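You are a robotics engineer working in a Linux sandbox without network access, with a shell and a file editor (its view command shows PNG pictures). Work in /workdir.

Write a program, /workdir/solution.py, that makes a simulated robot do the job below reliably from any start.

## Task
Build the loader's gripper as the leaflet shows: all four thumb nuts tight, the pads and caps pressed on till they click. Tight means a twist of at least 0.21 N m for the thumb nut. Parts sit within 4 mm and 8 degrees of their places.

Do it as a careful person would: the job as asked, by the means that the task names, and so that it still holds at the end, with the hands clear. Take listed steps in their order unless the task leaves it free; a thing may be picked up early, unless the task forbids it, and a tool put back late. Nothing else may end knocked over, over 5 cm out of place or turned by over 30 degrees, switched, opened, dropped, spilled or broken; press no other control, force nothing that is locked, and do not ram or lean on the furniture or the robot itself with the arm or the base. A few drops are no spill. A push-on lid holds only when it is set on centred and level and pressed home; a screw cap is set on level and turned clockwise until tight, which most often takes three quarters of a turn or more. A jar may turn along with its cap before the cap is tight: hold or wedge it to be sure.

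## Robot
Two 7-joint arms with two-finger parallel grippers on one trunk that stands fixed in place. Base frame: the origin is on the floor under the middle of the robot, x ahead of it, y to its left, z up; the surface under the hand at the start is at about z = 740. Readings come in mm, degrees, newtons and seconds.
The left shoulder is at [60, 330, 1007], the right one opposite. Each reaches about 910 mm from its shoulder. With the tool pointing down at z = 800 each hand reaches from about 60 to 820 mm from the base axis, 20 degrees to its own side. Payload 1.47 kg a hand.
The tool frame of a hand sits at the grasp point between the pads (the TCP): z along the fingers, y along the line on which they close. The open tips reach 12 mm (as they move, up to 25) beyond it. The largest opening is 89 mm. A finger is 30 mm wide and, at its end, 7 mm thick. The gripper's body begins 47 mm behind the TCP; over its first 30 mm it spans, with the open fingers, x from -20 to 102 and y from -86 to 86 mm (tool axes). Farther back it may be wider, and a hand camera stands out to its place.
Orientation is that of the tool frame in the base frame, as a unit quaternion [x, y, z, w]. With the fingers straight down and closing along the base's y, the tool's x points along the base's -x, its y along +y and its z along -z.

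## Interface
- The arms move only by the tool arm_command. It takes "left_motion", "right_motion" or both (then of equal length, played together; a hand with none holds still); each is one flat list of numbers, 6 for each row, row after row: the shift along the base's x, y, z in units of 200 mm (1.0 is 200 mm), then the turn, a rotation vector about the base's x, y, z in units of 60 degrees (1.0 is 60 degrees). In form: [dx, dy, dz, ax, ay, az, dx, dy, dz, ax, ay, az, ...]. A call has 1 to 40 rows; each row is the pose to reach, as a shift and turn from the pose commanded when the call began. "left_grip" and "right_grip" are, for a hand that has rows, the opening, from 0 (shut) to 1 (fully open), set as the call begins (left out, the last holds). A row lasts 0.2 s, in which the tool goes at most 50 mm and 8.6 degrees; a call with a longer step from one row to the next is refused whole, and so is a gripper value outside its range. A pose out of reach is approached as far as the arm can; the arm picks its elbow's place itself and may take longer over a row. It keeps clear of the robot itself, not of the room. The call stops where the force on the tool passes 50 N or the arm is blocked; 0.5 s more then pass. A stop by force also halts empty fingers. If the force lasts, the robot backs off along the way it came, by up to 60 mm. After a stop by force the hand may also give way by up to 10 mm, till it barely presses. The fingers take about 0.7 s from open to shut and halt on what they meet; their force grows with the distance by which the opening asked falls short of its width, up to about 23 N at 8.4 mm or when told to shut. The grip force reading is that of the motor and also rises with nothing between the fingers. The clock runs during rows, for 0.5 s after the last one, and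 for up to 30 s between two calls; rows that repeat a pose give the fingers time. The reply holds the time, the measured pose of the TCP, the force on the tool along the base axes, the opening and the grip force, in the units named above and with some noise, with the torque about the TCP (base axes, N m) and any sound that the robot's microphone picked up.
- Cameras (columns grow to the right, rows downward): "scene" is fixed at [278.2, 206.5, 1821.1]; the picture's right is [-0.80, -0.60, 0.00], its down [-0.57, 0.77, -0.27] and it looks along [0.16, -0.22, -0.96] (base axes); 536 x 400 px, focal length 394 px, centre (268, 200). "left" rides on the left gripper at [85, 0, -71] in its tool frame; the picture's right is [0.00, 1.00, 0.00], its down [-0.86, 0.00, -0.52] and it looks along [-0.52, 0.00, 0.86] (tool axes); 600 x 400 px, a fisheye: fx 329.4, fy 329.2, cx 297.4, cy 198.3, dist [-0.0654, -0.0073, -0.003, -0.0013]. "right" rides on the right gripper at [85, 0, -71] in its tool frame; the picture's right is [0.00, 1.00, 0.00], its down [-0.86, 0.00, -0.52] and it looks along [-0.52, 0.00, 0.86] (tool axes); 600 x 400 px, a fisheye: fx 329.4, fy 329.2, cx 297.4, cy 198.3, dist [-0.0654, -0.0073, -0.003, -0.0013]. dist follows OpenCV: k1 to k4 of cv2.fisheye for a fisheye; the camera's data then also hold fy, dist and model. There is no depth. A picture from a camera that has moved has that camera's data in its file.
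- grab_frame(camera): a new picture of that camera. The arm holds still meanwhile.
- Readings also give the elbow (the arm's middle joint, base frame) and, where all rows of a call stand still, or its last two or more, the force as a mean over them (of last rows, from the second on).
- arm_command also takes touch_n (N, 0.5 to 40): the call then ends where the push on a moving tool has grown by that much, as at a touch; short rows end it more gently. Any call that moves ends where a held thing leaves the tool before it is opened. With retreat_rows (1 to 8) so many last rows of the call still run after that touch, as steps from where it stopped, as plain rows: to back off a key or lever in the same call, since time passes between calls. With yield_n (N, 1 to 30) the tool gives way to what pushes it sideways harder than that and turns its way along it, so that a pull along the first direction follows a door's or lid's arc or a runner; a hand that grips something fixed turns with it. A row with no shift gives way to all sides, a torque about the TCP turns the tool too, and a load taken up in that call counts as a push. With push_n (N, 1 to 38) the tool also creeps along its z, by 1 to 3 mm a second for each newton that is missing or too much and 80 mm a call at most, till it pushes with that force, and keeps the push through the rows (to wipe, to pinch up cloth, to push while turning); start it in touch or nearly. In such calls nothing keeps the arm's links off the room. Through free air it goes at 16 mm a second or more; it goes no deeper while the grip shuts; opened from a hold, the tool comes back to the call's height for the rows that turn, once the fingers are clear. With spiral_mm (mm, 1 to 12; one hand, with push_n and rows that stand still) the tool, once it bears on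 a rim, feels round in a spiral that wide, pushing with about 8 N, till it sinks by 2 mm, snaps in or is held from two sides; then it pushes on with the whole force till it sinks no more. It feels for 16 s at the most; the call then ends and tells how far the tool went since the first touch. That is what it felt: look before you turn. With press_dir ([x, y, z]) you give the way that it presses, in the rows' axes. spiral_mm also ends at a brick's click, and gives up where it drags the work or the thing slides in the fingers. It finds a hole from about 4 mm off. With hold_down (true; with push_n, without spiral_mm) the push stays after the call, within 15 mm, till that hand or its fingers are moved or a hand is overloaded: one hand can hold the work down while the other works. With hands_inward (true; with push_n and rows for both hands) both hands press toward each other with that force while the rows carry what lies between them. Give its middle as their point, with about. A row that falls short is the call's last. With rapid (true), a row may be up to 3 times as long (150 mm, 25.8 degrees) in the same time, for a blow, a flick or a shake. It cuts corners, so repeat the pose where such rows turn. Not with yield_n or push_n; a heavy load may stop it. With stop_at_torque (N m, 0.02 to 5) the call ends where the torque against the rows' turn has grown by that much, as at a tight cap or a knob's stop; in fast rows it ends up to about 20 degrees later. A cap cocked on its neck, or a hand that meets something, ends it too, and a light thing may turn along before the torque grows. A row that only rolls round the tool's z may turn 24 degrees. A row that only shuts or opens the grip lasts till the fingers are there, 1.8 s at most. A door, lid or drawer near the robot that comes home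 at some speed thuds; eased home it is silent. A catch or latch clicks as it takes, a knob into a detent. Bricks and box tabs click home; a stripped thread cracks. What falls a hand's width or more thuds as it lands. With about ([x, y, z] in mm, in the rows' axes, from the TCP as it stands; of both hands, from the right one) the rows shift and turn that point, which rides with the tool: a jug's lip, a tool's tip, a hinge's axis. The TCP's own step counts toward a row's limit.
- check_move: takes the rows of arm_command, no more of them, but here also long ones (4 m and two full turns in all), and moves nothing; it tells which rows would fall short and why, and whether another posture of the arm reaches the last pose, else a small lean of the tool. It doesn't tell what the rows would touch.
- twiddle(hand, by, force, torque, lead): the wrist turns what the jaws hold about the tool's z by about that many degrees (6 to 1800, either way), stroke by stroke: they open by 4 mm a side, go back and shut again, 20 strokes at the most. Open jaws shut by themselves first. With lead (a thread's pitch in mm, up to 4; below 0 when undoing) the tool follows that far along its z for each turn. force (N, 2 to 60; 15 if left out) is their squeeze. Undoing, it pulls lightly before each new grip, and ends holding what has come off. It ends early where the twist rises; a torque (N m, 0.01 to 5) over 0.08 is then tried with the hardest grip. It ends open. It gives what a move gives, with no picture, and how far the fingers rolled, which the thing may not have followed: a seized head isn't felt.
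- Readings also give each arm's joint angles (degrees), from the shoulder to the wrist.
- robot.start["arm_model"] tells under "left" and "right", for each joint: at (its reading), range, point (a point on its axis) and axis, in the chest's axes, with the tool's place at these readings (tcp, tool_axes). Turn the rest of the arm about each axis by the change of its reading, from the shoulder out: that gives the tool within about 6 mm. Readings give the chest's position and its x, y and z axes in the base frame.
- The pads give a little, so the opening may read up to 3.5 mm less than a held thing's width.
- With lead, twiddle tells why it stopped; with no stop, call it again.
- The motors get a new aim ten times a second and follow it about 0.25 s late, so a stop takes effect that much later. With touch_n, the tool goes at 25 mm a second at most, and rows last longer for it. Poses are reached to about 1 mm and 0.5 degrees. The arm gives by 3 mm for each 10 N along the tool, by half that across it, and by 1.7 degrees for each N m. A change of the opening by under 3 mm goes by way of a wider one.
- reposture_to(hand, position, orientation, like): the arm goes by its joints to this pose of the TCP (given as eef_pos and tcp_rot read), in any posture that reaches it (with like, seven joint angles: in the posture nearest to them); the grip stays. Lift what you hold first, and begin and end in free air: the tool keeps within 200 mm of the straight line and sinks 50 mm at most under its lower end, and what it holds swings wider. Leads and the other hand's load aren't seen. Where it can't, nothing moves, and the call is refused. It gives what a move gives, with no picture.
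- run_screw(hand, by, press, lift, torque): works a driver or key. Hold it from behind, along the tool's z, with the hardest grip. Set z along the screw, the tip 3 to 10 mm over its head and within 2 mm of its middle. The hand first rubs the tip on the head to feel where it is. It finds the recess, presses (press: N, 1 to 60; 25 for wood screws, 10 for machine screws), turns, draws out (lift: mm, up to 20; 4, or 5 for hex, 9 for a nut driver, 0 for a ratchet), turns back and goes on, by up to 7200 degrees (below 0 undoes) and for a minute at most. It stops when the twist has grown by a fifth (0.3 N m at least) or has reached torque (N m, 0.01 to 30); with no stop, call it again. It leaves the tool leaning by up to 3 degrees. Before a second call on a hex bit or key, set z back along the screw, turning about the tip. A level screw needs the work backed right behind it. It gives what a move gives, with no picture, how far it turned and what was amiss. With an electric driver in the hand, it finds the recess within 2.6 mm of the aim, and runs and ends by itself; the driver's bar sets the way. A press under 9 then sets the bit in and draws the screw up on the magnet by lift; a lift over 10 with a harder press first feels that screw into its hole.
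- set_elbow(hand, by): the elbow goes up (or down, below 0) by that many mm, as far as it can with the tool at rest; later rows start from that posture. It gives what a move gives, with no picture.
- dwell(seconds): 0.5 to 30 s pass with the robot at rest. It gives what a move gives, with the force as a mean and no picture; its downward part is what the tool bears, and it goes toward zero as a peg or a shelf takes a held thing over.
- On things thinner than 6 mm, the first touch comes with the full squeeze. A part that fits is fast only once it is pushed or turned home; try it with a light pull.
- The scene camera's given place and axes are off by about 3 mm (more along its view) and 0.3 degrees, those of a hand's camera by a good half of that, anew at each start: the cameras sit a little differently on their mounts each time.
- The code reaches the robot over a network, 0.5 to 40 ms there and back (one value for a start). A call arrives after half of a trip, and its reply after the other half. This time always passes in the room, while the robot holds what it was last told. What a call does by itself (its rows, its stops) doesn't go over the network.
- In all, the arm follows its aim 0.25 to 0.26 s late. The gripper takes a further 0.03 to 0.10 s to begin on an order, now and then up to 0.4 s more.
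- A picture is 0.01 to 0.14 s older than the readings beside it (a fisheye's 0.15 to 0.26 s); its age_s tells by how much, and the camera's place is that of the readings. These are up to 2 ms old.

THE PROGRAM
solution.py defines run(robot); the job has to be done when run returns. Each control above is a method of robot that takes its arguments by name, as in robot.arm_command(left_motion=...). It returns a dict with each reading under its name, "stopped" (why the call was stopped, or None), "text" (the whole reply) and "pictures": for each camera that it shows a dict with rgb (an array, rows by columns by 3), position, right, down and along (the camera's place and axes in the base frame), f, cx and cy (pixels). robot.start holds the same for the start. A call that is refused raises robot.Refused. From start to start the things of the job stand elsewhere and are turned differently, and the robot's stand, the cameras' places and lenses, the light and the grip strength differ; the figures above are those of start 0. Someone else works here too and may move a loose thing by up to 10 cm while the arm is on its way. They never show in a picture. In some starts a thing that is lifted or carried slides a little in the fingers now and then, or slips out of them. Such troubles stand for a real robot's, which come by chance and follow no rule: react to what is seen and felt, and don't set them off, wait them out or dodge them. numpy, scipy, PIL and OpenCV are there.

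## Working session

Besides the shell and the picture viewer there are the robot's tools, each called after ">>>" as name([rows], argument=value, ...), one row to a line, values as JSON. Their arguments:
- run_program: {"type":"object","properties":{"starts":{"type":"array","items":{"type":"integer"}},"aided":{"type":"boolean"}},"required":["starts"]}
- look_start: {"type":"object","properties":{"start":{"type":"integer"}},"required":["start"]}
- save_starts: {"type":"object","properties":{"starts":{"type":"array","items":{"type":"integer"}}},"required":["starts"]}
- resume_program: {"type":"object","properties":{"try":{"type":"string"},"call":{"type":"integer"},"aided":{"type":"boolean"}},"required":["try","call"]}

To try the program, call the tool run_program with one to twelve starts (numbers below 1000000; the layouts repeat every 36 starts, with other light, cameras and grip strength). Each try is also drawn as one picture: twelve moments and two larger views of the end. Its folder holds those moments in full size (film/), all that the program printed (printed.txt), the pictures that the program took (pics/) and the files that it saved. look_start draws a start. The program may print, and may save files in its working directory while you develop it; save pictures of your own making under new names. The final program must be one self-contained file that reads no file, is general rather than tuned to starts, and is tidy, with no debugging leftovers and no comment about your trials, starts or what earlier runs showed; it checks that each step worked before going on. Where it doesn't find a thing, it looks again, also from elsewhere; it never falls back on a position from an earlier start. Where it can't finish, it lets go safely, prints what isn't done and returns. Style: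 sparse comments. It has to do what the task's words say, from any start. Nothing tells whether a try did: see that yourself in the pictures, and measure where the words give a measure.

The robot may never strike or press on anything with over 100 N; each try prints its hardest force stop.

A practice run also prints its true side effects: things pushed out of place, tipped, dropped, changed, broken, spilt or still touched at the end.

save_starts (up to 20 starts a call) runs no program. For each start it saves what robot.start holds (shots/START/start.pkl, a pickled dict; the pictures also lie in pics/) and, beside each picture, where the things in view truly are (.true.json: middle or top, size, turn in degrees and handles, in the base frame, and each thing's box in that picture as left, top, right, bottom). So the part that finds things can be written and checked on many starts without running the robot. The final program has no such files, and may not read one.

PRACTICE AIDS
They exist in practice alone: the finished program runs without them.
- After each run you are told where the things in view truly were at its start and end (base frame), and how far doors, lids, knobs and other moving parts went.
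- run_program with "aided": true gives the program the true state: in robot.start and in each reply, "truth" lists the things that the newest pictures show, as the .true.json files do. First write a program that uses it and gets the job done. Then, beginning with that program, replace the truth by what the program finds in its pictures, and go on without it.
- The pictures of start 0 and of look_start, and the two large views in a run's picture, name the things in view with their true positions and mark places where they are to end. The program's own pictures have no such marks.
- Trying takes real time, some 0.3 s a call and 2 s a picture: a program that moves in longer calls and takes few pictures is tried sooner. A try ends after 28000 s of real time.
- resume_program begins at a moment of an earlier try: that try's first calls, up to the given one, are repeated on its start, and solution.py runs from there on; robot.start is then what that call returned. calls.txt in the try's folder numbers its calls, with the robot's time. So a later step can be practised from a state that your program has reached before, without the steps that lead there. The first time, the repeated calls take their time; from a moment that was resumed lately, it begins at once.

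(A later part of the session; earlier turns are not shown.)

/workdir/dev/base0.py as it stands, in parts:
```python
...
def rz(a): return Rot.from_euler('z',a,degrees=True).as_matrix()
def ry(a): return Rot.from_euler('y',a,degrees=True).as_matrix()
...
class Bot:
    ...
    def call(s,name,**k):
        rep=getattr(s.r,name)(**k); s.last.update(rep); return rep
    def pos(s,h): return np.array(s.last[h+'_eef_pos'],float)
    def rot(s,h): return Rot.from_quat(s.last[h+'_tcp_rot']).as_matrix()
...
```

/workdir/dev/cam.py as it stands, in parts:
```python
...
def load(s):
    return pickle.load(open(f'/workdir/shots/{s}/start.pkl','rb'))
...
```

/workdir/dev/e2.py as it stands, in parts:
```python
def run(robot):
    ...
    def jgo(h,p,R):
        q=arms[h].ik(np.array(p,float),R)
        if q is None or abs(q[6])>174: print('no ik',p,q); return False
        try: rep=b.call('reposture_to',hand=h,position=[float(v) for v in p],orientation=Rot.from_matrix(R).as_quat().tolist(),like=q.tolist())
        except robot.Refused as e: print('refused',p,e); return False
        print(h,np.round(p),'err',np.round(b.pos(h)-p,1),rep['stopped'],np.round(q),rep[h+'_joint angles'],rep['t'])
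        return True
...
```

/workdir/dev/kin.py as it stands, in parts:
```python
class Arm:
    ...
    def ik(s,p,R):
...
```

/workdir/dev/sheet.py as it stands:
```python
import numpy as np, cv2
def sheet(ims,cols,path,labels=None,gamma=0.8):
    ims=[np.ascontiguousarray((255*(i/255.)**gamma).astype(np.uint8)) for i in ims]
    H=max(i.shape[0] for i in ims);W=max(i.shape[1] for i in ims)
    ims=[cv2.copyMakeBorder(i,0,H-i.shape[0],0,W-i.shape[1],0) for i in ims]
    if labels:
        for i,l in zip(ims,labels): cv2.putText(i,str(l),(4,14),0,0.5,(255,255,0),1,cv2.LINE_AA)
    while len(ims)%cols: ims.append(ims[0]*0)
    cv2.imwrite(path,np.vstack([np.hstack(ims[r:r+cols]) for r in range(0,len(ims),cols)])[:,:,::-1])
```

View /workdir/v/a.png

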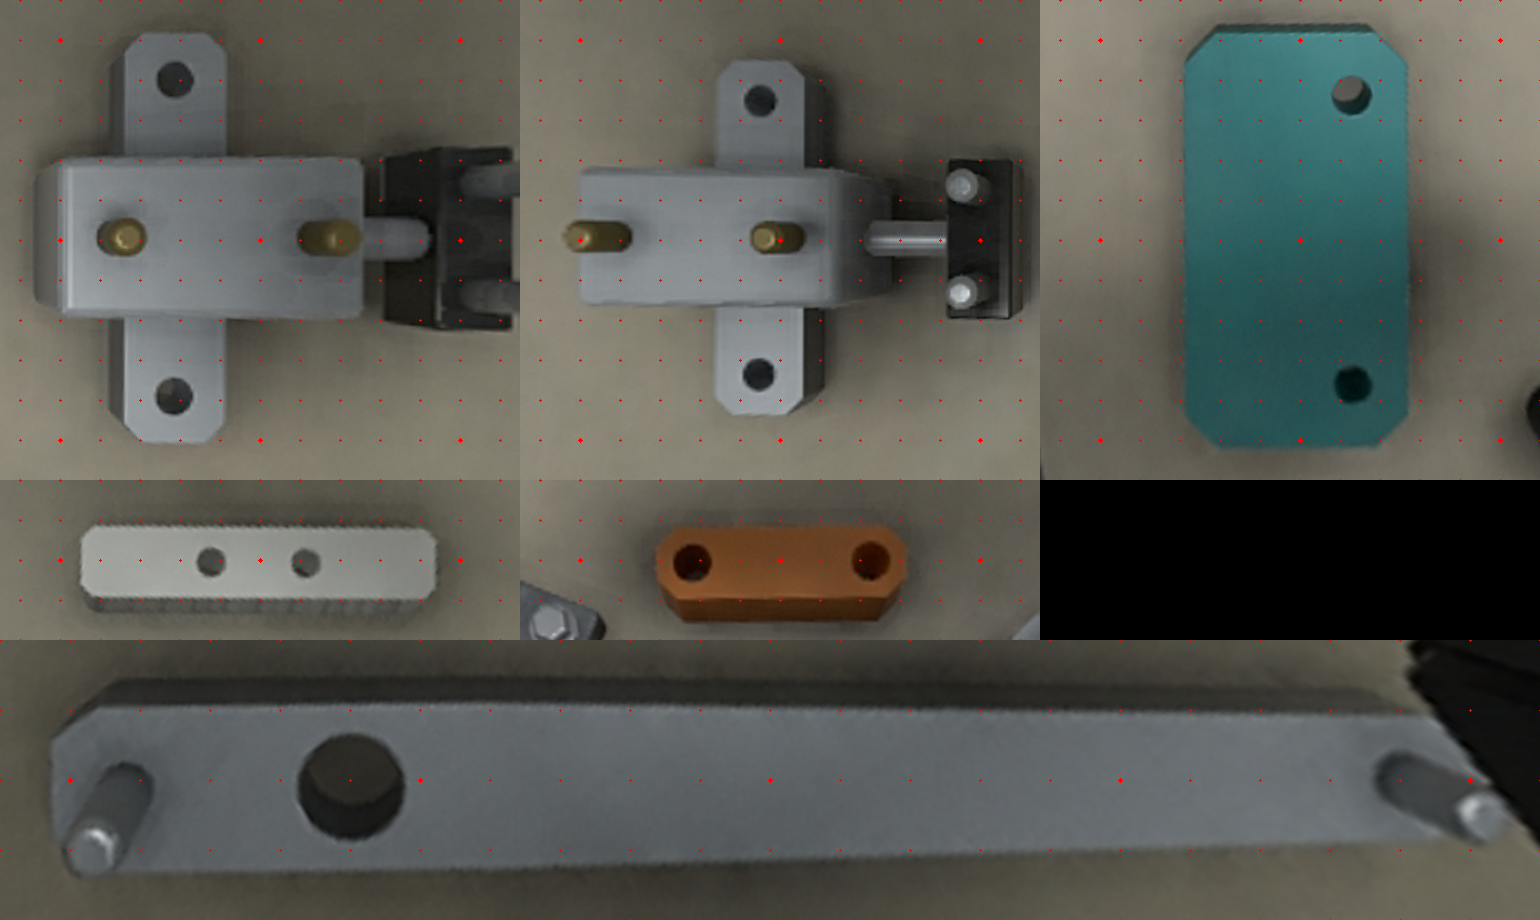

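```bash
cd /workdir; mkdir -p src; cat > src/a_head.py <<'E'
import time

import cv2
import numpy as np
from scipy.spatial.transform import Rotation

TABLE = 740.0
UP = np.array([0.0, 0.0, 1.0])
DOWN = np.diag([-1.0, 1.0, -1.0])


# ---------------------------------------------------------------- poses

def turn(vector):
    return cv2.Rodrigues(np.radians(np.asarray(vector, float)))[0]


def turn_vector(R):
    return Rotation.from_matrix(R).as_rotvec(degrees=True)


def pose(p, R=np.eye(3)):
    T = np.eye(4)
    T[:3, :3], T[:3, 3] = R, p
    return T


def flat(x, y, z=0.0, yaw=0.0):
    return pose([x, y, z], turn([0, 0, yaw]))


def inverse(T):
    return pose(-T[:3, :3].T @ T[:3, 3], T[:3, :3].T)


def apply(T, X):
    return np.asarray(X, float) @ T[:3, :3].T + T[:3, 3]


def shifted(T, by):
    return pose(T[:3, 3] + by, T[:3, :3])


def raised(T, by):
    return shifted(T, UP * by)


def unit(v):
    return v / (np.linalg.norm(v, axis=-1, keepdims=True) + 1e-12)


def heading(v):
    return float(np.degrees(np.arctan2(v[1], v[0])))


def wrap(angle, period=360.0):
    return (angle + period / 2) % period - period / 2


def tilt_of(T):
    return float(np.degrees(np.arccos(np.clip(T[2, 2], -1, 1))))


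def apart(a, b):
    return float(np.hypot(a[0] - b[0], a[1] - b[1]))
E
cat > src/b_solid.py <<'E'


# ---------------------------------------------------------------- shapes

def circle(x, y, r, n):
    a = np.arange(n) * 2 * np.pi / n
    return np.c_[x + r * np.cos(a), y + r * np.sin(a)]


class Solid:
    """A convex prism along z of its own frame, with the edges that a camera can see of it."""

    def __init__(self, outline, z0, z1, holes=(), disc=None, frame=np.eye(4), foot=True):
        self.outline, self.z0, self.z1 = np.array(outline, float), z0, z1
        self.holes, self.disc, self.frame = holes, disc, frame
        side = np.roll(self.outline, -1, axis=0) - self.outline
        self.sides = unit(np.c_[side[:, 1], -side[:, 0]])
        self.normals = np.vstack([np.c_[self.sides, np.zeros(len(side))], UP, -UP])
        self.offsets = np.r_[(self.sides * self.outline).sum(1), z1, -z0]
        corners = [np.c_[self.outline, np.full(len(side), z)] for z in (z0, z1)]
        self.corners = apply(frame, np.vstack(corners))
        rims = [self.ring(*h) for h in holes]
        if disc:
            rim = self.ring(*disc)
        else:
            rim = np.vstack([self.line(a, d) for a, d in zip(self.outline, side)])
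        loops = [(r, z) for r in rims for z in (z0, z1)] + [(rim, z1)] + [(rim, z0)] * foot
        self.points = np.vstack([np.c_[r[:, :2], np.full(len(r), z)] for r, z in loops])
        self.tangents = np.vstack([np.c_[r[:, 2:], np.zeros(len(r))] for r, z in loops])

    @staticmethod
    def ring(x, y, r):
        c = circle(0, 0, 1, int(12 + 2.01 * r))
        return np.c_[c * r + [x, y], -c[:, 1], c[:, 0]]

    @staticmethod
    def line(a, d):
        length = np.linalg.norm(d)
        n = int(1.37 + length / (2.5 + length / 80))
        return np.c_[a + np.outer((np.arange(n) + 0.5) / n, d), np.tile(d / length, (n, 1))]

    def edges(self, eye):
        eye = apply(inverse(self.frame), eye)
        if self.disc:
            x, y, r = self.disc
            half = np.arccos(min(1.0, r / max(apart(eye, (x, y)), 1e-6)))
            a = np.arctan2(eye[1] - y, eye[0] - x) + np.array([half, -half])
            grazing = np.c_[x + r * np.cos(a), y + r * np.sin(a)]
        else:
            front = ((eye[:2] - self.outline) * self.sides).sum(1) > 0
            grazing = self.outline[front != np.roll(front, 1)]
        n = int(1.37 + (self.z1 - self.z0) / 2.5)
        z = self.z0 + (np.arange(n) + 0.5) / n * (self.z1 - self.z0)
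        walls = np.c_[np.repeat(grazing, n, axis=0), np.tile(z, len(grazing))]
        tangents = np.vstack([self.tangents, np.tile(UP, (len(walls), 1))])
        return apply(self.frame, np.vstack([self.points, walls])), tangents @ self.frame[:3, :3].T

    def hides(self, X, eye, grow):
        back = inverse(self.frame)
        X, eye = apply(back, X), apply(back, eye)
        room = self.offsets + grow - X @ self.normals.T
        rate = (eye - X) @ self.normals.T + 1e-9
        t = room / rate
        enter = np.where(rate < 0, t, 0).max(1)
        return np.maximum(enter, 0) < np.where(rate > 0, t, 1).min(1)

    def distance(self, X):
        return (apply(inverse(self.frame), X) @ self.normals.T - self.offsets).max(-1)


def rod(x, y, r, z0, z1, bore=0.0, **more):
    return Solid(circle(x, y, r, 16), z0, z1, [(x, y, bore)] * (bore > 0), (x, y, r), **more)


def block(x0, x1, y0, y1, z0, z1, cut=0.0, **more):
    if cut:
        outline = [(x0 + cut, y0), (x1 - cut, y0), (x1, y0 + cut), (x1, y1 - cut),
                   (x1 - cut, y1), (x0 + cut, y1), (x0, y1 - cut), (x0, y0 + cut)]
    else:
        outline = [(x0, y0), (x1, y0), (x1, y1), (x0, y1)]
    return Solid(outline, z0, z1, **more)


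def along_x(z):
    return pose([0, 0, z], turn([0, 90, 0]))
E
cat > src/d_view.py <<'E'


# ---------------------------------------------------------------- cameras and edge fitting

class View:
    """One picture; `fix` corrects the camera's given place and axes (3 mm, 3 degrees)."""

    def __init__(self, picture, fix, covers=()):
        self.rgb = np.asarray(picture["rgb"])
        u, _, vt = np.linalg.svd(np.array([picture["right"], picture["down"], picture["along"]], float).T)
        self.given = pose(picture["position"], u @ vt)
        self.focal = np.array([picture["f"], picture.get("fy", picture["f"])], float)
        self.centre = np.array([picture["cx"], picture["cy"]], float)
        self.dist = np.asarray(picture.get("dist", ()), float).ravel()
        self.fisheye = picture.get("model") == "fisheye"
        self.covers = list(covers)
        self.tone = cv2.GaussianBlur(np.sqrt(self.rgb.astype(np.float32) + 8), (0, 0), 0.7)
        self.correct(fix)

    def correct(self, fix):
        self.frame = self.given @ pose(fix[:3], turn(fix[3:]))
        self.eye = self.frame[:3, 3]

    def stretch(self, angle):
        a, k = angle * angle, self.dist
        return 1 + a * (k[0] + a * (k[1] + a * (k[2] + a * k[3])))

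    def project(self, X):
        c = (np.asarray(X, float) - self.eye) @ self.frame[:3, :3]
        r = np.hypot(c[..., 0], c[..., 1]) + 1e-9
        if self.fisheye:
            angle = np.minimum(np.arctan2(r, c[..., 2]), 1.3)
            scale = angle * self.stretch(angle) / r
        else:
            scale = 1 / np.maximum(c[..., 2], 1.0)
        return self.centre + self.focal * c[..., :2] * scale[..., None]

    def ray(self, uv):
        m = (np.asarray(uv, float) - self.centre) / self.focal
        r = np.linalg.norm(m, axis=-1, keepdims=True) + 1e-9
        if not self.fisheye:
            return unit(np.concatenate([m, np.ones_like(r)], -1)) @ self.frame[:3, :3].T
        angle = r
        for _ in range(8):
            angle = r / self.stretch(angle)
        return np.concatenate([m / r * np.sin(angle), np.cos(angle)], -1) @ self.frame[:3, :3].T

    def on_plane(self, uv, z):
        ray = self.ray(uv)
        return self.eye + ray * ((z - self.eye[2]) / np.minimum(ray[..., 2], -1e-3))[..., None]

    def inside(self, uv, margin=4):
        h, w = self.rgb.shape[:2]
        ok = (uv > margin).all(-1) & (uv < np.array([w, h]) - 1 - margin).all(-1)
        if self.fisheye:
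            ok &= np.linalg.norm(uv - self.centre, axis=-1) < 0.93 * self.focal[0]
        return ok

    def sample(self, image, uv):
        uv = uv.astype(np.float32)
        return cv2.remap(image, uv[..., 0], uv[..., 1], cv2.INTER_LINEAR, borderMode=cv2.BORDER_REPLICATE)

    def hidden(self, X, things, grow):
        out = np.zeros(len(X), bool)
        for solids, T in things:
            back = inverse(T)
            local, eye = apply(back, X), apply(back, self.eye)
            for solid in solids:
                out |= solid.hides(local, eye, grow)
        return out

    def edges(self, solids, T, others=()):
        """Points and tangents, in the thing's frame, of its edges that this picture shows."""
        eye = apply(inverse(T), self.eye)
        points, tangents = (np.vstack(a) for a in zip(*(s.edges(eye) for s in solids)))
        X = apply(T, points)
        ok = self.inside(self.project(X)) & ~self.hidden(X, [(solids, T)], -0.3)
        ok[ok] = ~(self.hidden(X[ok], others, -0.3) | self.hidden(X[ok], self.covers, 1.0))
        return points[ok], tangents[ok]

    def across(self, X, tangents):
        uv = self.project(X)
        t = unit(self.project(X + 0.1 * tangents) - uv)
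        return uv, t, np.stack([-t[..., 1], t[..., 0]], -1)

    def search(self, X, tangents, reach):
        """The nearest clear step in the picture across each edge point, and how clear it is."""
        uv, t, n = self.across(X, tangents)
        s = np.arange(-reach - 1.5, reach + 1.51, 0.5)
        line = uv[:, None] + s[None, :, None] * n[:, None]
        profile = sum(self.sample(self.tone, line + k * t[:, None]) for k in (-1.2, 0, 1.2)) / 3
        step = np.linalg.norm(profile[:, 3:] - profile[:, :-3], axis=2) / 1.5
        s = (s[3:] + s[:-3]) / 2
        peak = (step[:, 1:-1] >= step[:, :-2]) & (step[:, 1:-1] >= step[:, 2:])
        merit = peak * np.sqrt(step[:, 1:-1]) * np.exp(-0.5 * (s[1:-1] / (0.7 * reach)) ** 2)
        i, rows = merit.argmax(1) + 1, np.arange(len(uv))
        a, b, c = step[rows, i - 1], step[rows, i], step[rows, i + 1]
        offset = s[i] + 0.25 * np.clip((c - a) / np.maximum(2 * b - a - c, 1e-6), -2, 2)
        return uv + offset[:, None] * n, n, np.clip((b - 0.08) / 0.35, 0, 1) * (merit.max(1) > 0)


def solve(residuals, weights, x, prior, scale, start=None):
    """Robust Gauss-Newton; `prior` is each parameter's spread about `start`."""
    start = np.zeros(len(x)) if start is None else start
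    r = residuals(x)
    J = np.stack([(residuals(x + 1e-3 * e) - r) / 1e-3 for e in np.eye(len(x))], 1)
    step = np.zeros(len(x))
    for _ in range(5):
        w = weights / (1 + ((r + J @ step) / scale) ** 2) ** 1.5
        H = J.T @ (J * w[:, None]) + np.diag(prior ** -2.0)
        step = -np.linalg.solve(H, J.T @ (w * r) + (x - start) / prior ** 2)
    return x + step, r + J @ step, H
E
cat > dev/fitdims.py <<'E'
import pickle,sys
for f in ('a_head','b_solid','d_view'): exec(open(f'/workdir/src/{f}.py').read())
from sheet import sheet
L=pickle.load(open('/workdir/runs/004_start0/log_e2.pkl','rb'))
FING=[block(-16,16,44,60,-50,13),block(-16,16,-60,-44,-50,13),block(-20,20,44,90,-50,-15),block(-20,20,-90,-44,-50,-15),block(-20,25,-60,60,-120,-47)]
V=[View(l['pic'],np.zeros(6),[(FING,pose(l['pos'],l['rot']))]) for l in L]
def draw(v,solids,T,s=2,box=None):
    P,t=v.edges(solids,T); uv=v.project(apply(T,P))
    im=cv2.resize(v.rgb,None,fx=s,fy=s,interpolation=cv2.INTER_CUBIC)
    for p in (uv+0.5)*s-0.5: cv2.circle(im,(int(p[0]*16),int(p[1]*16)),12,(0,255,0),-1,cv2.LINE_AA,4)
    if box:
        a=np.maximum(((uv.min(0)-box)*s).astype(int),0); b=((uv.max(0)+box)*s).astype(int); im=im[a[1]:b[1],a[0]:b[0]]
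    return im
def fitall(model,d0,p0,idx,fix,freefix=False,reaches=(6,4,3,2,2,1.5,1.5),fixed=()):
    names=[k for k in d0 if k not in fixed]; hands=['left','right']
    x=np.r_[p0,[d0[k] for k in names],fix['left'],fix['right']]; n=3+len(names); x0=x.copy()
    prior=np.r_[10,10,10,[2.]*len(names),([2,2,2,.3,.3,.3] if freefix else [1e-4]*6)*2]
    def un(x):
        for i in idx: V[i].correct(x[n:n+6] if L[i]['h']=='left' else x[n+6:])
        return model({**d0,**dict(zip(names,x[3:n]))}),flat(x[0],x[1],TABLE,x[2])
    for reach in reaches:
        S,T=un(x); obs=[]
        for i in idx:
            v=V[i]; eye=apply(inverse(T),v.eye)
            P,t=(np.vstack(a) for a in zip(*(s.edges(eye) for s in S))); X=apply(T,P)
            ok=v.inside(v.project(X))&~v.hidden(X,[(S,T)],-.3)&~v.hidden(X,v.covers,1)
            obs.append((v,eye,ok,*v.search(X[ok],t[ok]@T[:3,:3].T,reach)))
        def res(x):
            S,T=un(x); out=[]
            for v,eye,ok,q,nn,w in obs:
                P=np.vstack([s.edges(eye)[0] for s in S])[ok]
                out.append(((v.project(apply(T,P))-q)*nn).sum(1))
            return np.concatenate(out)
        W=np.concatenate([o[-1] for o in obs])
        x,r,H=solve(res,W,x,prior,reach/3,x0)
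    sd=np.sqrt(np.diag(np.linalg.inv(H)))*0.5
    print('pose',np.round(x[:3],2),'median res',np.median(np.abs(r[W>.5])).round(3),'per view',[round(float(np.median(np.abs(a[o[-1]>.5]))),2) for a,o in zip(np.split(r,np.cumsum([len(o[-1]) for o in obs])[:-1]),obs)])
    print('  ',' '.join(f'{k}={v:.2f}({s:.2f})' for k,v,s in zip(names,x[3:n],sd[3:n])))
    if freefix: print(np.round(x[n:],3),np.round(sd[n:],3))
    return (*un(x),dict(left=x[n:n+6],right=x[n+6:]))
def fixture(d):
    S=[block(d['s0'],d['s1'],-d['sy'],d['sy'],0,d['sz']),block(d['p0'],d['p1'],-d['py'],d['py'],d['pz0'],d['pz']),block(d['r0'],d['r1'],-d['ry'],d['ry'],d['sz'],d['rz']),
       rod(0,0,d['fr'],d['f0'],d['f1'],frame=along_x(d['fz']))]
    for s in (1,-1):
        S+=[rod(0,s*d['posty'],d['postr'],d['pz'],d['postz']),rod(d['studx'],s*d['study'],d['studr'],d['pz'],d['studz']),rod(d['dowx'],s*d['dowy'],d['dowr'],d['pz'],d['dowz'])]
    return S
if __name__=='__main__':
    d=dict(s0=-196,s1=184,sy=70,sz=5,p0=-177,p1=86.5,py=56,pz0=20,pz=30,r0=142,r1=162,ry=40,rz=40,fr=32,f0=-187,f1=-177,fz=40,posty=36,postr=4,postz=91,studx=-135,study=40,studr=4,studz=52,dowx=73.5,dowy=12,dowr=3,dowz=39)
    idx=list(range(10))+list(range(27,35))
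    S,T,fix=fitall(fixture,d,[574.5,-25.2,-90],idx,dict(left=np.zeros(6),right=np.zeros(6)),True,(8,6,4,3,2,2,1.5))
    pickle.dump(fix,open('/workdir/dev/fix0.pkl','wb'))
    sheet([draw(V[i],S,T,1.5) for i in (0,2,5,31)],2,'/workdir/v/a.png')
E
cd dev; time python3 fitdims.py
```

```text
pose [574.7  -25.31 -90.2 ] median res 0.441 per view [0.39, 0.28, 0.53, 0.35, 0.34, 0.75, 0.41, 0.72, 0.31, 0.45, 0.33, 0.55, 0.96, 0.44, 0.31, 0.43, 0.82, 0.38]
   s0=-195.47(0.05) s1=184.84(0.05) sy=70.10(0.02) sz=4.66(0.26) p0=-179.15(0.03) p1=87.22(0.03) py=55.39(0.01) pz0=29.63(0.26) pz=29.66(0.26) r0=140.53(0.03) r1=161.85(0.04) ry=39.61(0.03) rz=37.24(0.26) fr=33.19(0.03) f0=-181.25(0.04) f1=-181.22(0.04) fz=39.93(0.26) posty=35.92(0.01) postr=3.93(0.01) postz=90.78(0.26) studx=-134.96(0.03) study=40.06(0.02) studr=3.71(0.02) studz=52.32(0.26) dowx=73.73(0.03) dowy=12.07(0.02) dowr=2.57(0.02) dowz=36.91(0.26)
[-0.089 -1.533  0.493 -0.312 -0.038  0.217  0.644 -0.396  2.212  0.203
 -0.06   0.125] [0.028 0.136 0.222 0.009 0.007 0.005 0.034 0.138 0.221 0.012 0.009 0.006]
real	0m23.840s
user	0m23.191s
sys	0m0.880s
```

View /workdir/v/a.png

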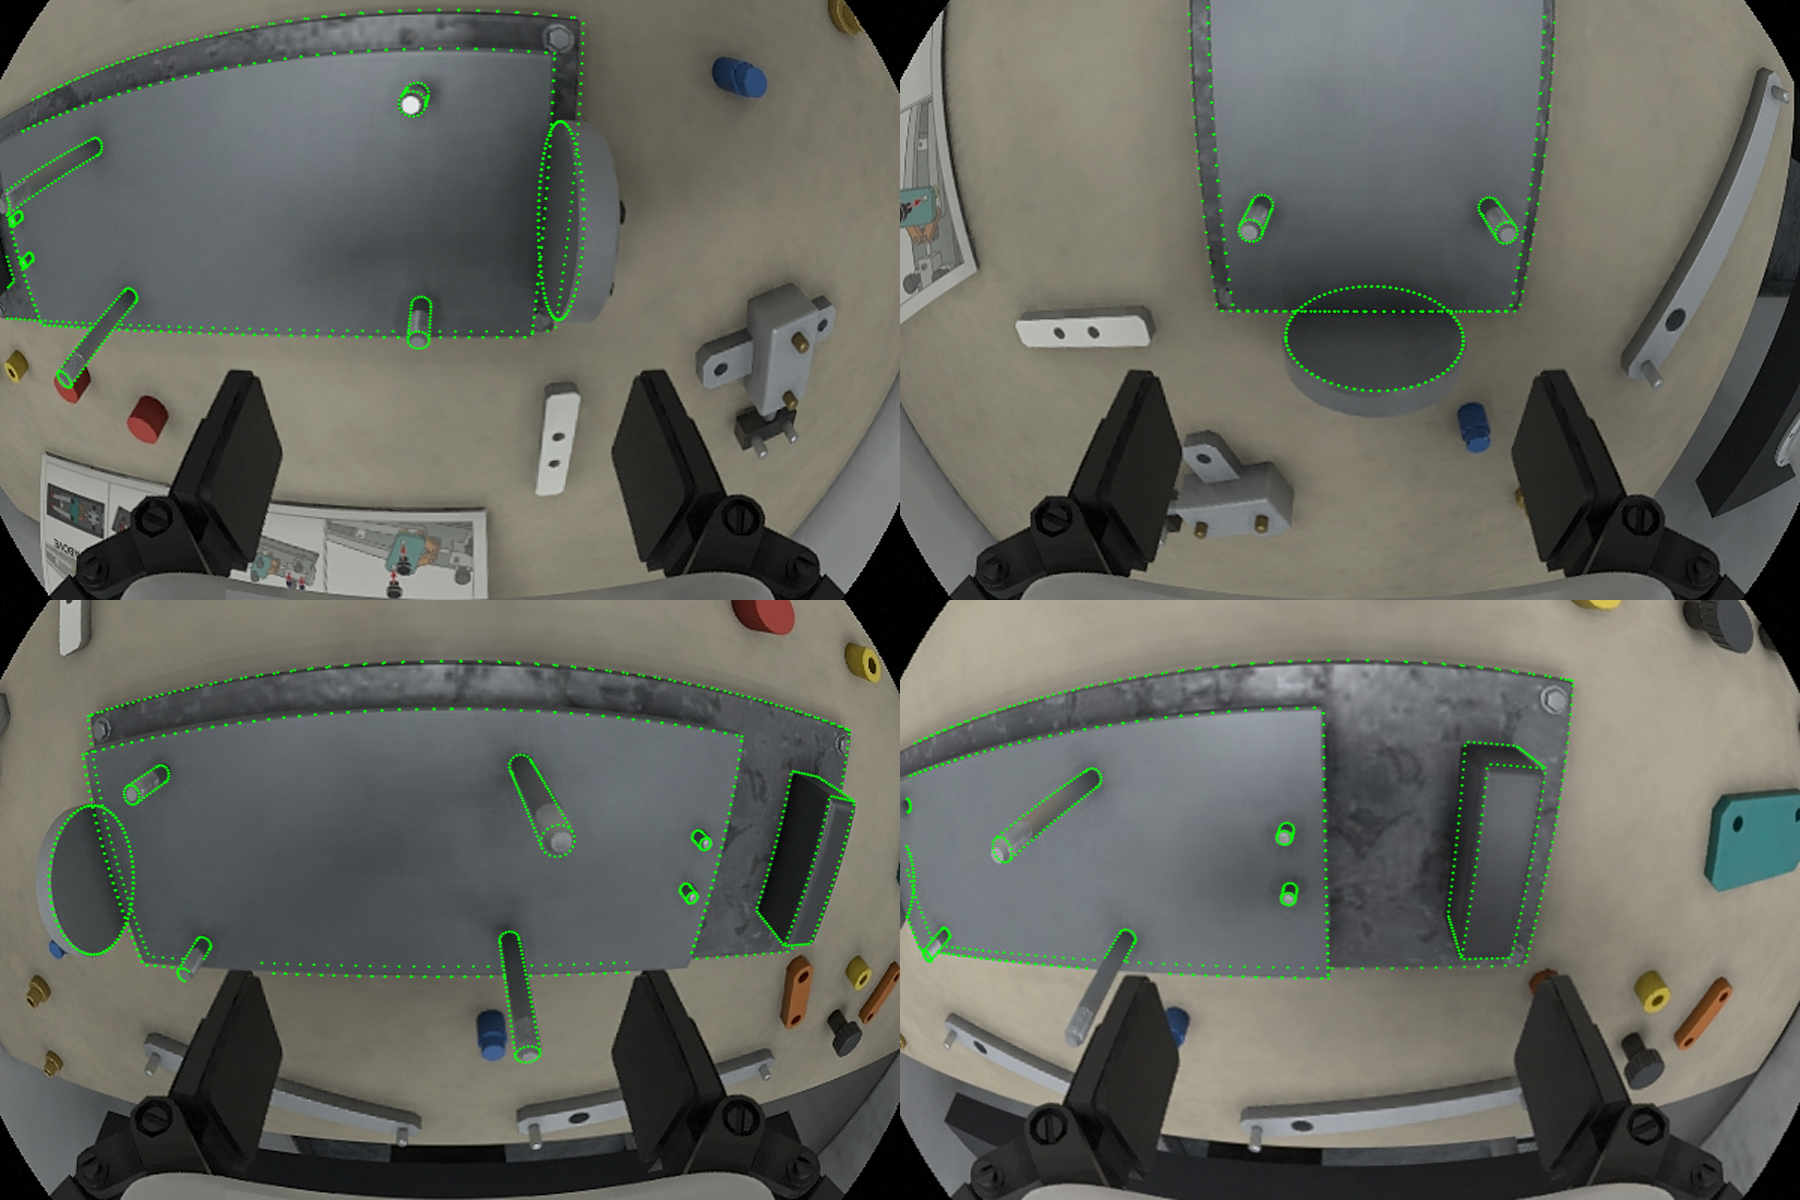

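```bash
cd /workdir; cat > dev/e3.py <<'E'
def run(robot):
    b=Bot(robot); arms={h:Arm(robot.start,h) for h in ('left','right')}
    log=[]
    def jgo(h,p,R):
        q=arms[h].ik(np.array(p,float),R)
        rep=b.call('reposture_to',hand=h,position=[float(v) for v in p],orientation=Rot.from_matrix(R).as_quat().tolist(),like=q.tolist())
        return True
    def shot(h,tag):
        rep=b.call('grab_frame',camera=h)
        log.append(dict(tag=tag,h=h,pic=rep['pictures'][h],pos=b.pos(h),rot=b.rot(h),q=b.last[h+'_joint angles'],w=b.last[h+'_gripper_width'],t=rep['t']))
        return rep
    def view(h,tag,c,z,yaw,off=15,tilt=0):
        R=rz(yaw)@ry(tilt)@DOWN; p=np.array([c[0],c[1],z])-R[:,0]*off
        jgo(h,p,R); t0=time.time(); time.sleep(0.6); shot(h,tag)
    jgo('right',[350,-400,1000],rz(-60)@DOWN)
    for yaw in (0,90,180,270):
        for y in (120,0): view('left','fix',(575,y),860,yaw)
    view('left','fix',(575,20),950,90); view('left','fix',(575,20),950,180)
    view('left','fix',(500,20),860,0,tilt=-30);view('left','fix',(575,-140),860,90,tilt=-30);view('left','fix',(575,250),830,270,tilt=-30)
    view('left','fix',(575,100),860,90,tilt=20)
    jgo('left',[560,420,800],rz(90)@DOWN)
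    for w in (89,70,60,45,36,28,20,14,8,0):
        b.call('arm_command',left_motion=[0.]*6*4,left_grip=w/89)
        time.sleep(.4);shot('left','open')
        p=b.pos('left')
        rep=b.call('arm_command',left_motion=[v for i in range(1,9) for v in (0,0,(745-p[2])*i/8/200,0,0,0)],touch_n=3)
        print(w,rep['left_gripper_width'],rep['left_grasp_force'],rep['left_eef_pos'],rep['left_contact_force'],rep['stopped'])
        b.call('arm_command',left_motion=b.rows('left',[560,420,785],rz(90)@DOWN))
    print(rep['text'])
    pickle.dump(log,open('log.pkl','wb'))
E
cat dev/base0.py dev/kin.py dev/e3.py > solution.py
```

```text
(no output)
```

>>> run_program(starts=[0])

```text
start 0: the program crashed; ended at 5 s after 3 calls; force stops 0; side effects: none; picture: runs/005_start0/film.png
truly, at the start (base frame, mm): air cylinder middle [676.0, 316.0, 761.0], turned 20.0 degrees; slide rail middle [727.0, 183.0, 745.0], turned -86.0 degrees; flanged bush middle [355.0, 386.0, 751.0], turned -68.0 degrees; finger lever middle [388.0, 117.0, 755.0], turned -109.0 degrees; toggle link middle [466.0, -237.0, 746.0], turned -158.0 degrees; spacer sleeve middle [689.0, -217.0, 749.0], turned -100.0 degrees; flanged bush middle [457.0, 325.0, 751.0], turned -179.0 degrees; finger lever middle [379.0, -149.0, 755.0], turned -79.0 degrees; toggle link middle [445.0, -378.0, 746.0], turned 162.0 degrees; spacer sleeve middle [479.0, -305.0, 749.0], turned 91.0 degrees; cover plate middle [586.0, -367.0, 745.0], turned 11.0 degrees; jaw pad middle [716.0, -72.0, 751.0], turned -23.0 degrees; port cap middle [461.0, -23.0, 753.0], turned 164.0 degrees; jaw pad middle [690.0, -134.0, 751.0], turned -22.0 degrees; port cap middle [516.0, 241.0, 753.0], turned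 -154.0 degrees; thumb nut middle [708.0, -350.0, 758.0], turned -156.0 degrees
truly, at the end (base frame, mm): air cylinder middle [676.0, 316.0, 761.0], turned 20.0 degrees; slide rail middle [727.0, 183.0, 745.0], turned -86.0 degrees; finger lever middle [388.0, 117.0, 755.0], turned -109.0 degrees; toggle link middle [466.0, -237.0, 746.0], turned -158.0 degrees; spacer sleeve middle [689.0, -217.0, 749.0], turned -100.0 degrees; flanged bush middle [457.0, 325.0, 751.0], turned -179.0 degrees; finger lever middle [379.0, -149.0, 755.0], turned -79.0 degrees; toggle link middle [445.0, -378.0, 746.0], turned 162.0 degrees; spacer sleeve middle [479.0, -305.0, 749.0], turned 91.0 degrees; cover plate middle [586.0, -367.0, 745.0], turned 11.0 degrees; jaw pad middle [716.0, -72.0, 751.0], turned -23.0 degrees; port cap middle [461.0, -23.0, 753.0], turned 164.0 degrees; jaw pad middle [690.0, -134.0, 751.0], turned -22.0 degrees; port cap middle [516.0, 241.0, 753.0], turned -154.0 degrees; thumb nut middle [708.0, -350.0, 758.0], turned -156.0 degrees; thumb nut middle [695.0, -282.0, 758.0], turned -113.0 degrees
Traceback (most recent call last):
  File "solution.py", line 70, in run
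    for y in (120,0): view('left','fix',(575,y),860,yaw)
                      ~~~~^^^^^^^^^^^^^^^^^^^^^^^^^^^^^^
  File "solution.py", line 67, in view
    jgo(h,p,R); t0=time.time(); time.sleep(0.6); shot(h,tag)
                                                 ~~~~^^^^^^^
  File "solution.py", line 63, in shot
    log.append(dict(tag=tag,h=h,pic=rep['pictures'][h],pos=b.pos(h),rot=b.rot(h),q=b.last[h+'_joint angles'],w=b.last[h+'_gripper_width'],t=rep['t']))
                                                                                                                                            ~~~^^^^^
KeyError: 't'
```

```bash
cd /workdir; sed -i "s/,t=rep\['t'\]))/))/" dev/e3.py; cat dev/base0.py dev/kin.py dev/e3.py > solution.py
```

```text
(no output)
```

>>> run_program(starts=[0])

```text
start 0: the program crashed; ended at 37 s after 23 calls; force stops 0; side effects: none; picture: runs/006_start0/film.png
truly, at the start (base frame, mm): air cylinder middle [676.0, 316.0, 761.0], turned 20.0 degrees; slide rail middle [727.0, 183.0, 745.0], turned -86.0 degrees; flanged bush middle [355.0, 386.0, 751.0], turned -68.0 degrees; finger lever middle [388.0, 117.0, 755.0], turned -109.0 degrees; toggle link middle [466.0, -237.0, 746.0], turned -158.0 degrees; spacer sleeve middle [689.0, -217.0, 749.0], turned -100.0 degrees; flanged bush middle [457.0, 325.0, 751.0], turned -179.0 degrees; finger lever middle [379.0, -149.0, 755.0], turned -79.0 degrees; toggle link middle [445.0, -378.0, 746.0], turned 162.0 degrees; spacer sleeve middle [479.0, -305.0, 749.0], turned 91.0 degrees; cover plate middle [586.0, -367.0, 745.0], turned 11.0 degrees; jaw pad middle [716.0, -72.0, 751.0], turned -23.0 degrees; port cap middle [461.0, -23.0, 753.0], turned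 164.0 degrees; jaw pad middle [690.0, -134.0, 751.0], turned -22.0 degrees; port cap middle [516.0, 241.0, 753.0], turned -154.0 degrees; thumb nut middle [708.0, -350.0, 758.0], turned -156.0 degrees
truly, at the end (base frame, mm): air cylinder middle [676.0, 316.0, 761.0], turned 20.0 degrees; slide rail middle [727.0, 183.0, 745.0], turned -86.0 degrees; flanged bush middle [355.0, 386.0, 751.0], turned -68.0 degrees; finger lever middle [388.0, 117.0, 755.0], turned -109.0 degrees; toggle link middle [466.0, -237.0, 746.0], turned -158.0 degrees; spacer sleeve middle [689.0, -217.0, 749.0], turned -100.0 degrees; flanged bush middle [457.0, 325.0, 751.0], turned -179.0 degrees; finger lever middle [379.0, -149.0, 755.0], turned -79.0 degrees; toggle link middle [445.0, -378.0, 746.0], turned 162.0 degrees; spacer sleeve middle [479.0, -305.0, 749.0], turned 91.0 degrees; cover plate middle [586.0, -367.0, 745.0], turned 11.0 degrees; jaw pad middle [716.0, -72.0, 751.0], turned -23.0 degrees; port cap middle [461.0, -23.0, 753.0], turned 164.0 degrees; jaw pad middle [690.0, -134.0, 751.0], turned -22.0 degrees; port cap middle [516.0, 241.0, 753.0], turned -154.0 degrees; thumb nut middle [708.0, -350.0, 758.0], turned -156.0 degrees
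Traceback (most recent call last):
  File "solution.py", line 72, in run
    view('left','fix',(500,20),860,0,tilt=-30);view('left','fix',(575,-140),860,90,tilt=-30);view('left','fix',(575,250),830,270,tilt=-30)
                                               ~~~~^^^^^^^^^^^^^^^^^^^^^^^^^^^^^^^^^^^^^^^^^
  File "solution.py", line 67, in view
    jgo(h,p,R); t0=time.time(); time.sleep(0.6); shot(h,tag)
    ~~~^^^^^^^
  File "solution.py", line 59, in jgo
    rep=b.call('reposture_to',hand=h,position=[float(v) for v in p],orientation=Rot.from_matrix(R).as_quat().tolist(),like=q.tolist())
                                                                                                                           ^^^^^^^^
AttributeError: 'NoneType' object has no attribute 'tolist'
```

```bash
cd /workdir; python3 - <<'E'
s=open('dev/e3.py').read()
s=s.replace("view('left','fix',(575,-140),860,90,tilt=-30);","view('left','fix',(560,0),890,90,tilt=-20);")
s=s.replace("        q=arms[h].ik(np.array(p,float),R)\n","        q=arms[h].ik(np.array(p,float),R)\n        if q is None: print('no ik',p); return\n")
open('dev/e3.py','w').write(s)
E
cat dev/base0.py dev/kin.py dev/e3.py > solution.py
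```

```text
(no output)
```

>>> run_program(starts=[0])

```text
start 0: the program ran to its end; ended at 95 s after 70 calls; force stops 0; side effects: none; picture: runs/007_start0/film.png
truly, at the start (base frame, mm): air cylinder middle [676.0, 316.0, 761.0], turned 20.0 degrees; slide rail middle [727.0, 183.0, 745.0], turned -86.0 degrees; flanged bush middle [355.0, 386.0, 751.0], turned -68.0 degrees; finger lever middle [388.0, 117.0, 755.0], turned -109.0 degrees; toggle link middle [466.0, -237.0, 746.0], turned -158.0 degrees; spacer sleeve middle [689.0, -217.0, 749.0], turned -100.0 degrees; flanged bush middle [457.0, 325.0, 751.0], turned -179.0 degrees; finger lever middle [379.0, -149.0, 755.0], turned -79.0 degrees; toggle link middle [445.0, -378.0, 746.0], turned 162.0 degrees; spacer sleeve middle [479.0, -305.0, 749.0], turned 91.0 degrees; cover plate middle [586.0, -367.0, 745.0], turned 11.0 degrees; jaw pad middle [716.0, -72.0, 751.0], turned -23.0 degrees; port cap middle [461.0, -23.0, 753.0], turned 164.0 degrees; jaw pad middle [690.0, -134.0, 751.0], turned -22.0 degrees; port cap middle [516.0, 241.0, 753.0], turned -154.0 degrees; thumb nut middle [708.0, -350.0, 758.0], turned -156.0 degrees
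truly, at the end (base frame, mm): air cylinder middle [676.0, 316.0, 761.0], turned 20.0 degrees; slide rail middle [727.0, 183.0, 745.0], turned -86.0 degrees; flanged bush middle [355.0, 386.0, 751.0], turned -68.0 degrees; finger lever middle [388.0, 117.0, 755.0], turned -109.0 degrees; toggle link middle [466.0, -237.0, 746.0], turned -158.0 degrees; spacer sleeve middle [689.0, -217.0, 749.0], turned -100.0 degrees; flanged bush middle [457.0, 325.0, 751.0], turned -179.0 degrees; finger lever middle [379.0, -149.0, 755.0], turned -79.0 degrees; toggle link middle [445.0, -378.0, 746.0], turned 162.0 degrees; spacer sleeve middle [479.0, -305.0, 749.0], turned 91.0 degrees; cover plate middle [586.0, -367.0, 745.0], turned 11.0 degrees; jaw pad middle [716.0, -72.0, 751.0], turned -23.0 degrees; port cap middle [461.0, -23.0, 753.0], turned 164.0 degrees; jaw pad middle [690.0, -134.0, 751.0], turned -22.0 degrees; port cap middle [516.0, 241.0, 753.0], turned -154.0 degrees; thumb nut middle [708.0, -350.0, 758.0], turned -156.0 degrees
asked; the commanded pose now lies on the row's line, as far along as the tool got
45 44.7 0.2 [561.2, 419.0, 763.5] [-0.2, -0.3, 0.6] stopped in row 6 (left hand): the force on the tool changed by as much as was asked; the commanded pose now lies on the row's line, as far along as the tool got
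36 36.1 0.1 [559.0, 420.8, 764.6] [-0.1, 0.5, 0.6] stopped in row 6 (left hand): the force on the tool changed by as much as was asked; the commanded pose now lies on the row's line, as far along as the tool got
28 27.7 0.0 [560.9, 419.0, 764.9] [-0.2, -0.8, 0.9] stopped in row 6 (left hand): the force on the tool changed by as much as was asked; the commanded pose now lies on the row's line, as far along as the tool got
20 20.1 0.0 [560.0, 420.9, 765.3] [-0.3, -0.1, 1.0] stopped in row 5 (left hand): the force on the tool changed by as much as was asked; the commanded pose now lies on the row's line, as far along as the tool got
14 13.8 0.1 [560.3, 419.6, 765.2] [-0.6, 0.0, 1.3] stopped in row 6 (left hand): the force on the tool changed by as much as was asked; the commanded pose now lies on the row's line, as far along as the tool got
8 7.8 0.1 [559.6, 420.6, 765.1] [0.2, -0.7, 0.6] stopped in row 6 (left hand): the force on the tool changed by as much as was asked; the commanded pose now lies on the row's line, as far along as the tool got
0 0.0 18.6 [560.9, 419.7, 764.5] [0.1, 0.5, -0.1] stopped in row 6 (left hand): the force on the tool changed by as much as was asked; the commanded pose now lies on the row's line, as far along as the tool got
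t: 94.0
left_eef_pos: [560.9, 419.7, 764.5]
left_tcp_rot: [-0.706, 0.708, 0.0, 0.0]
left_contact_force: [0.1, 0.5, -0.1]
left_torque: [-0.01, 0.0, 0.01]
left_gripper_width: 0.0
left_grasp_force: 18.6
left_joint angles: [-12.8, 25.7, 2.6, 119.6, -2.0, 34.8, -98.9]
left_elbow: [233.6, 366.0, 1245.8]
right_eef_pos: [349.8, -400.2, 999.9]
right_tcp_rot: [0.5, 0.866, 0.001, 0.002]
right_contact_force: [-0.4, -0.4, 0.5]
right_torque: [-0.02, -0.03, -0.02]
right_gripper_width: 88.4
right_grasp_force: 0.0
right_joint angles: [-13.2, -35.8, -0.3, 143.2, -0.2, 72.3, -133.4]
right_elbow: [-65.9, -303.3, 1275.5]
left joints allow a turn about the tool's z of: [110.0, -310.0]
chest position: [0.0, -0.0, 1007.1]
chest axes: [[1.0, 0.0, 0.0], [0.0, 1.0, 0.0], [0.0, 0.0, 1.0]]
stopped in row 6 (left hand): the force on the tool changed by as much as was asked; the commanded pose now lies on the row's line, as far along as the tool got
```

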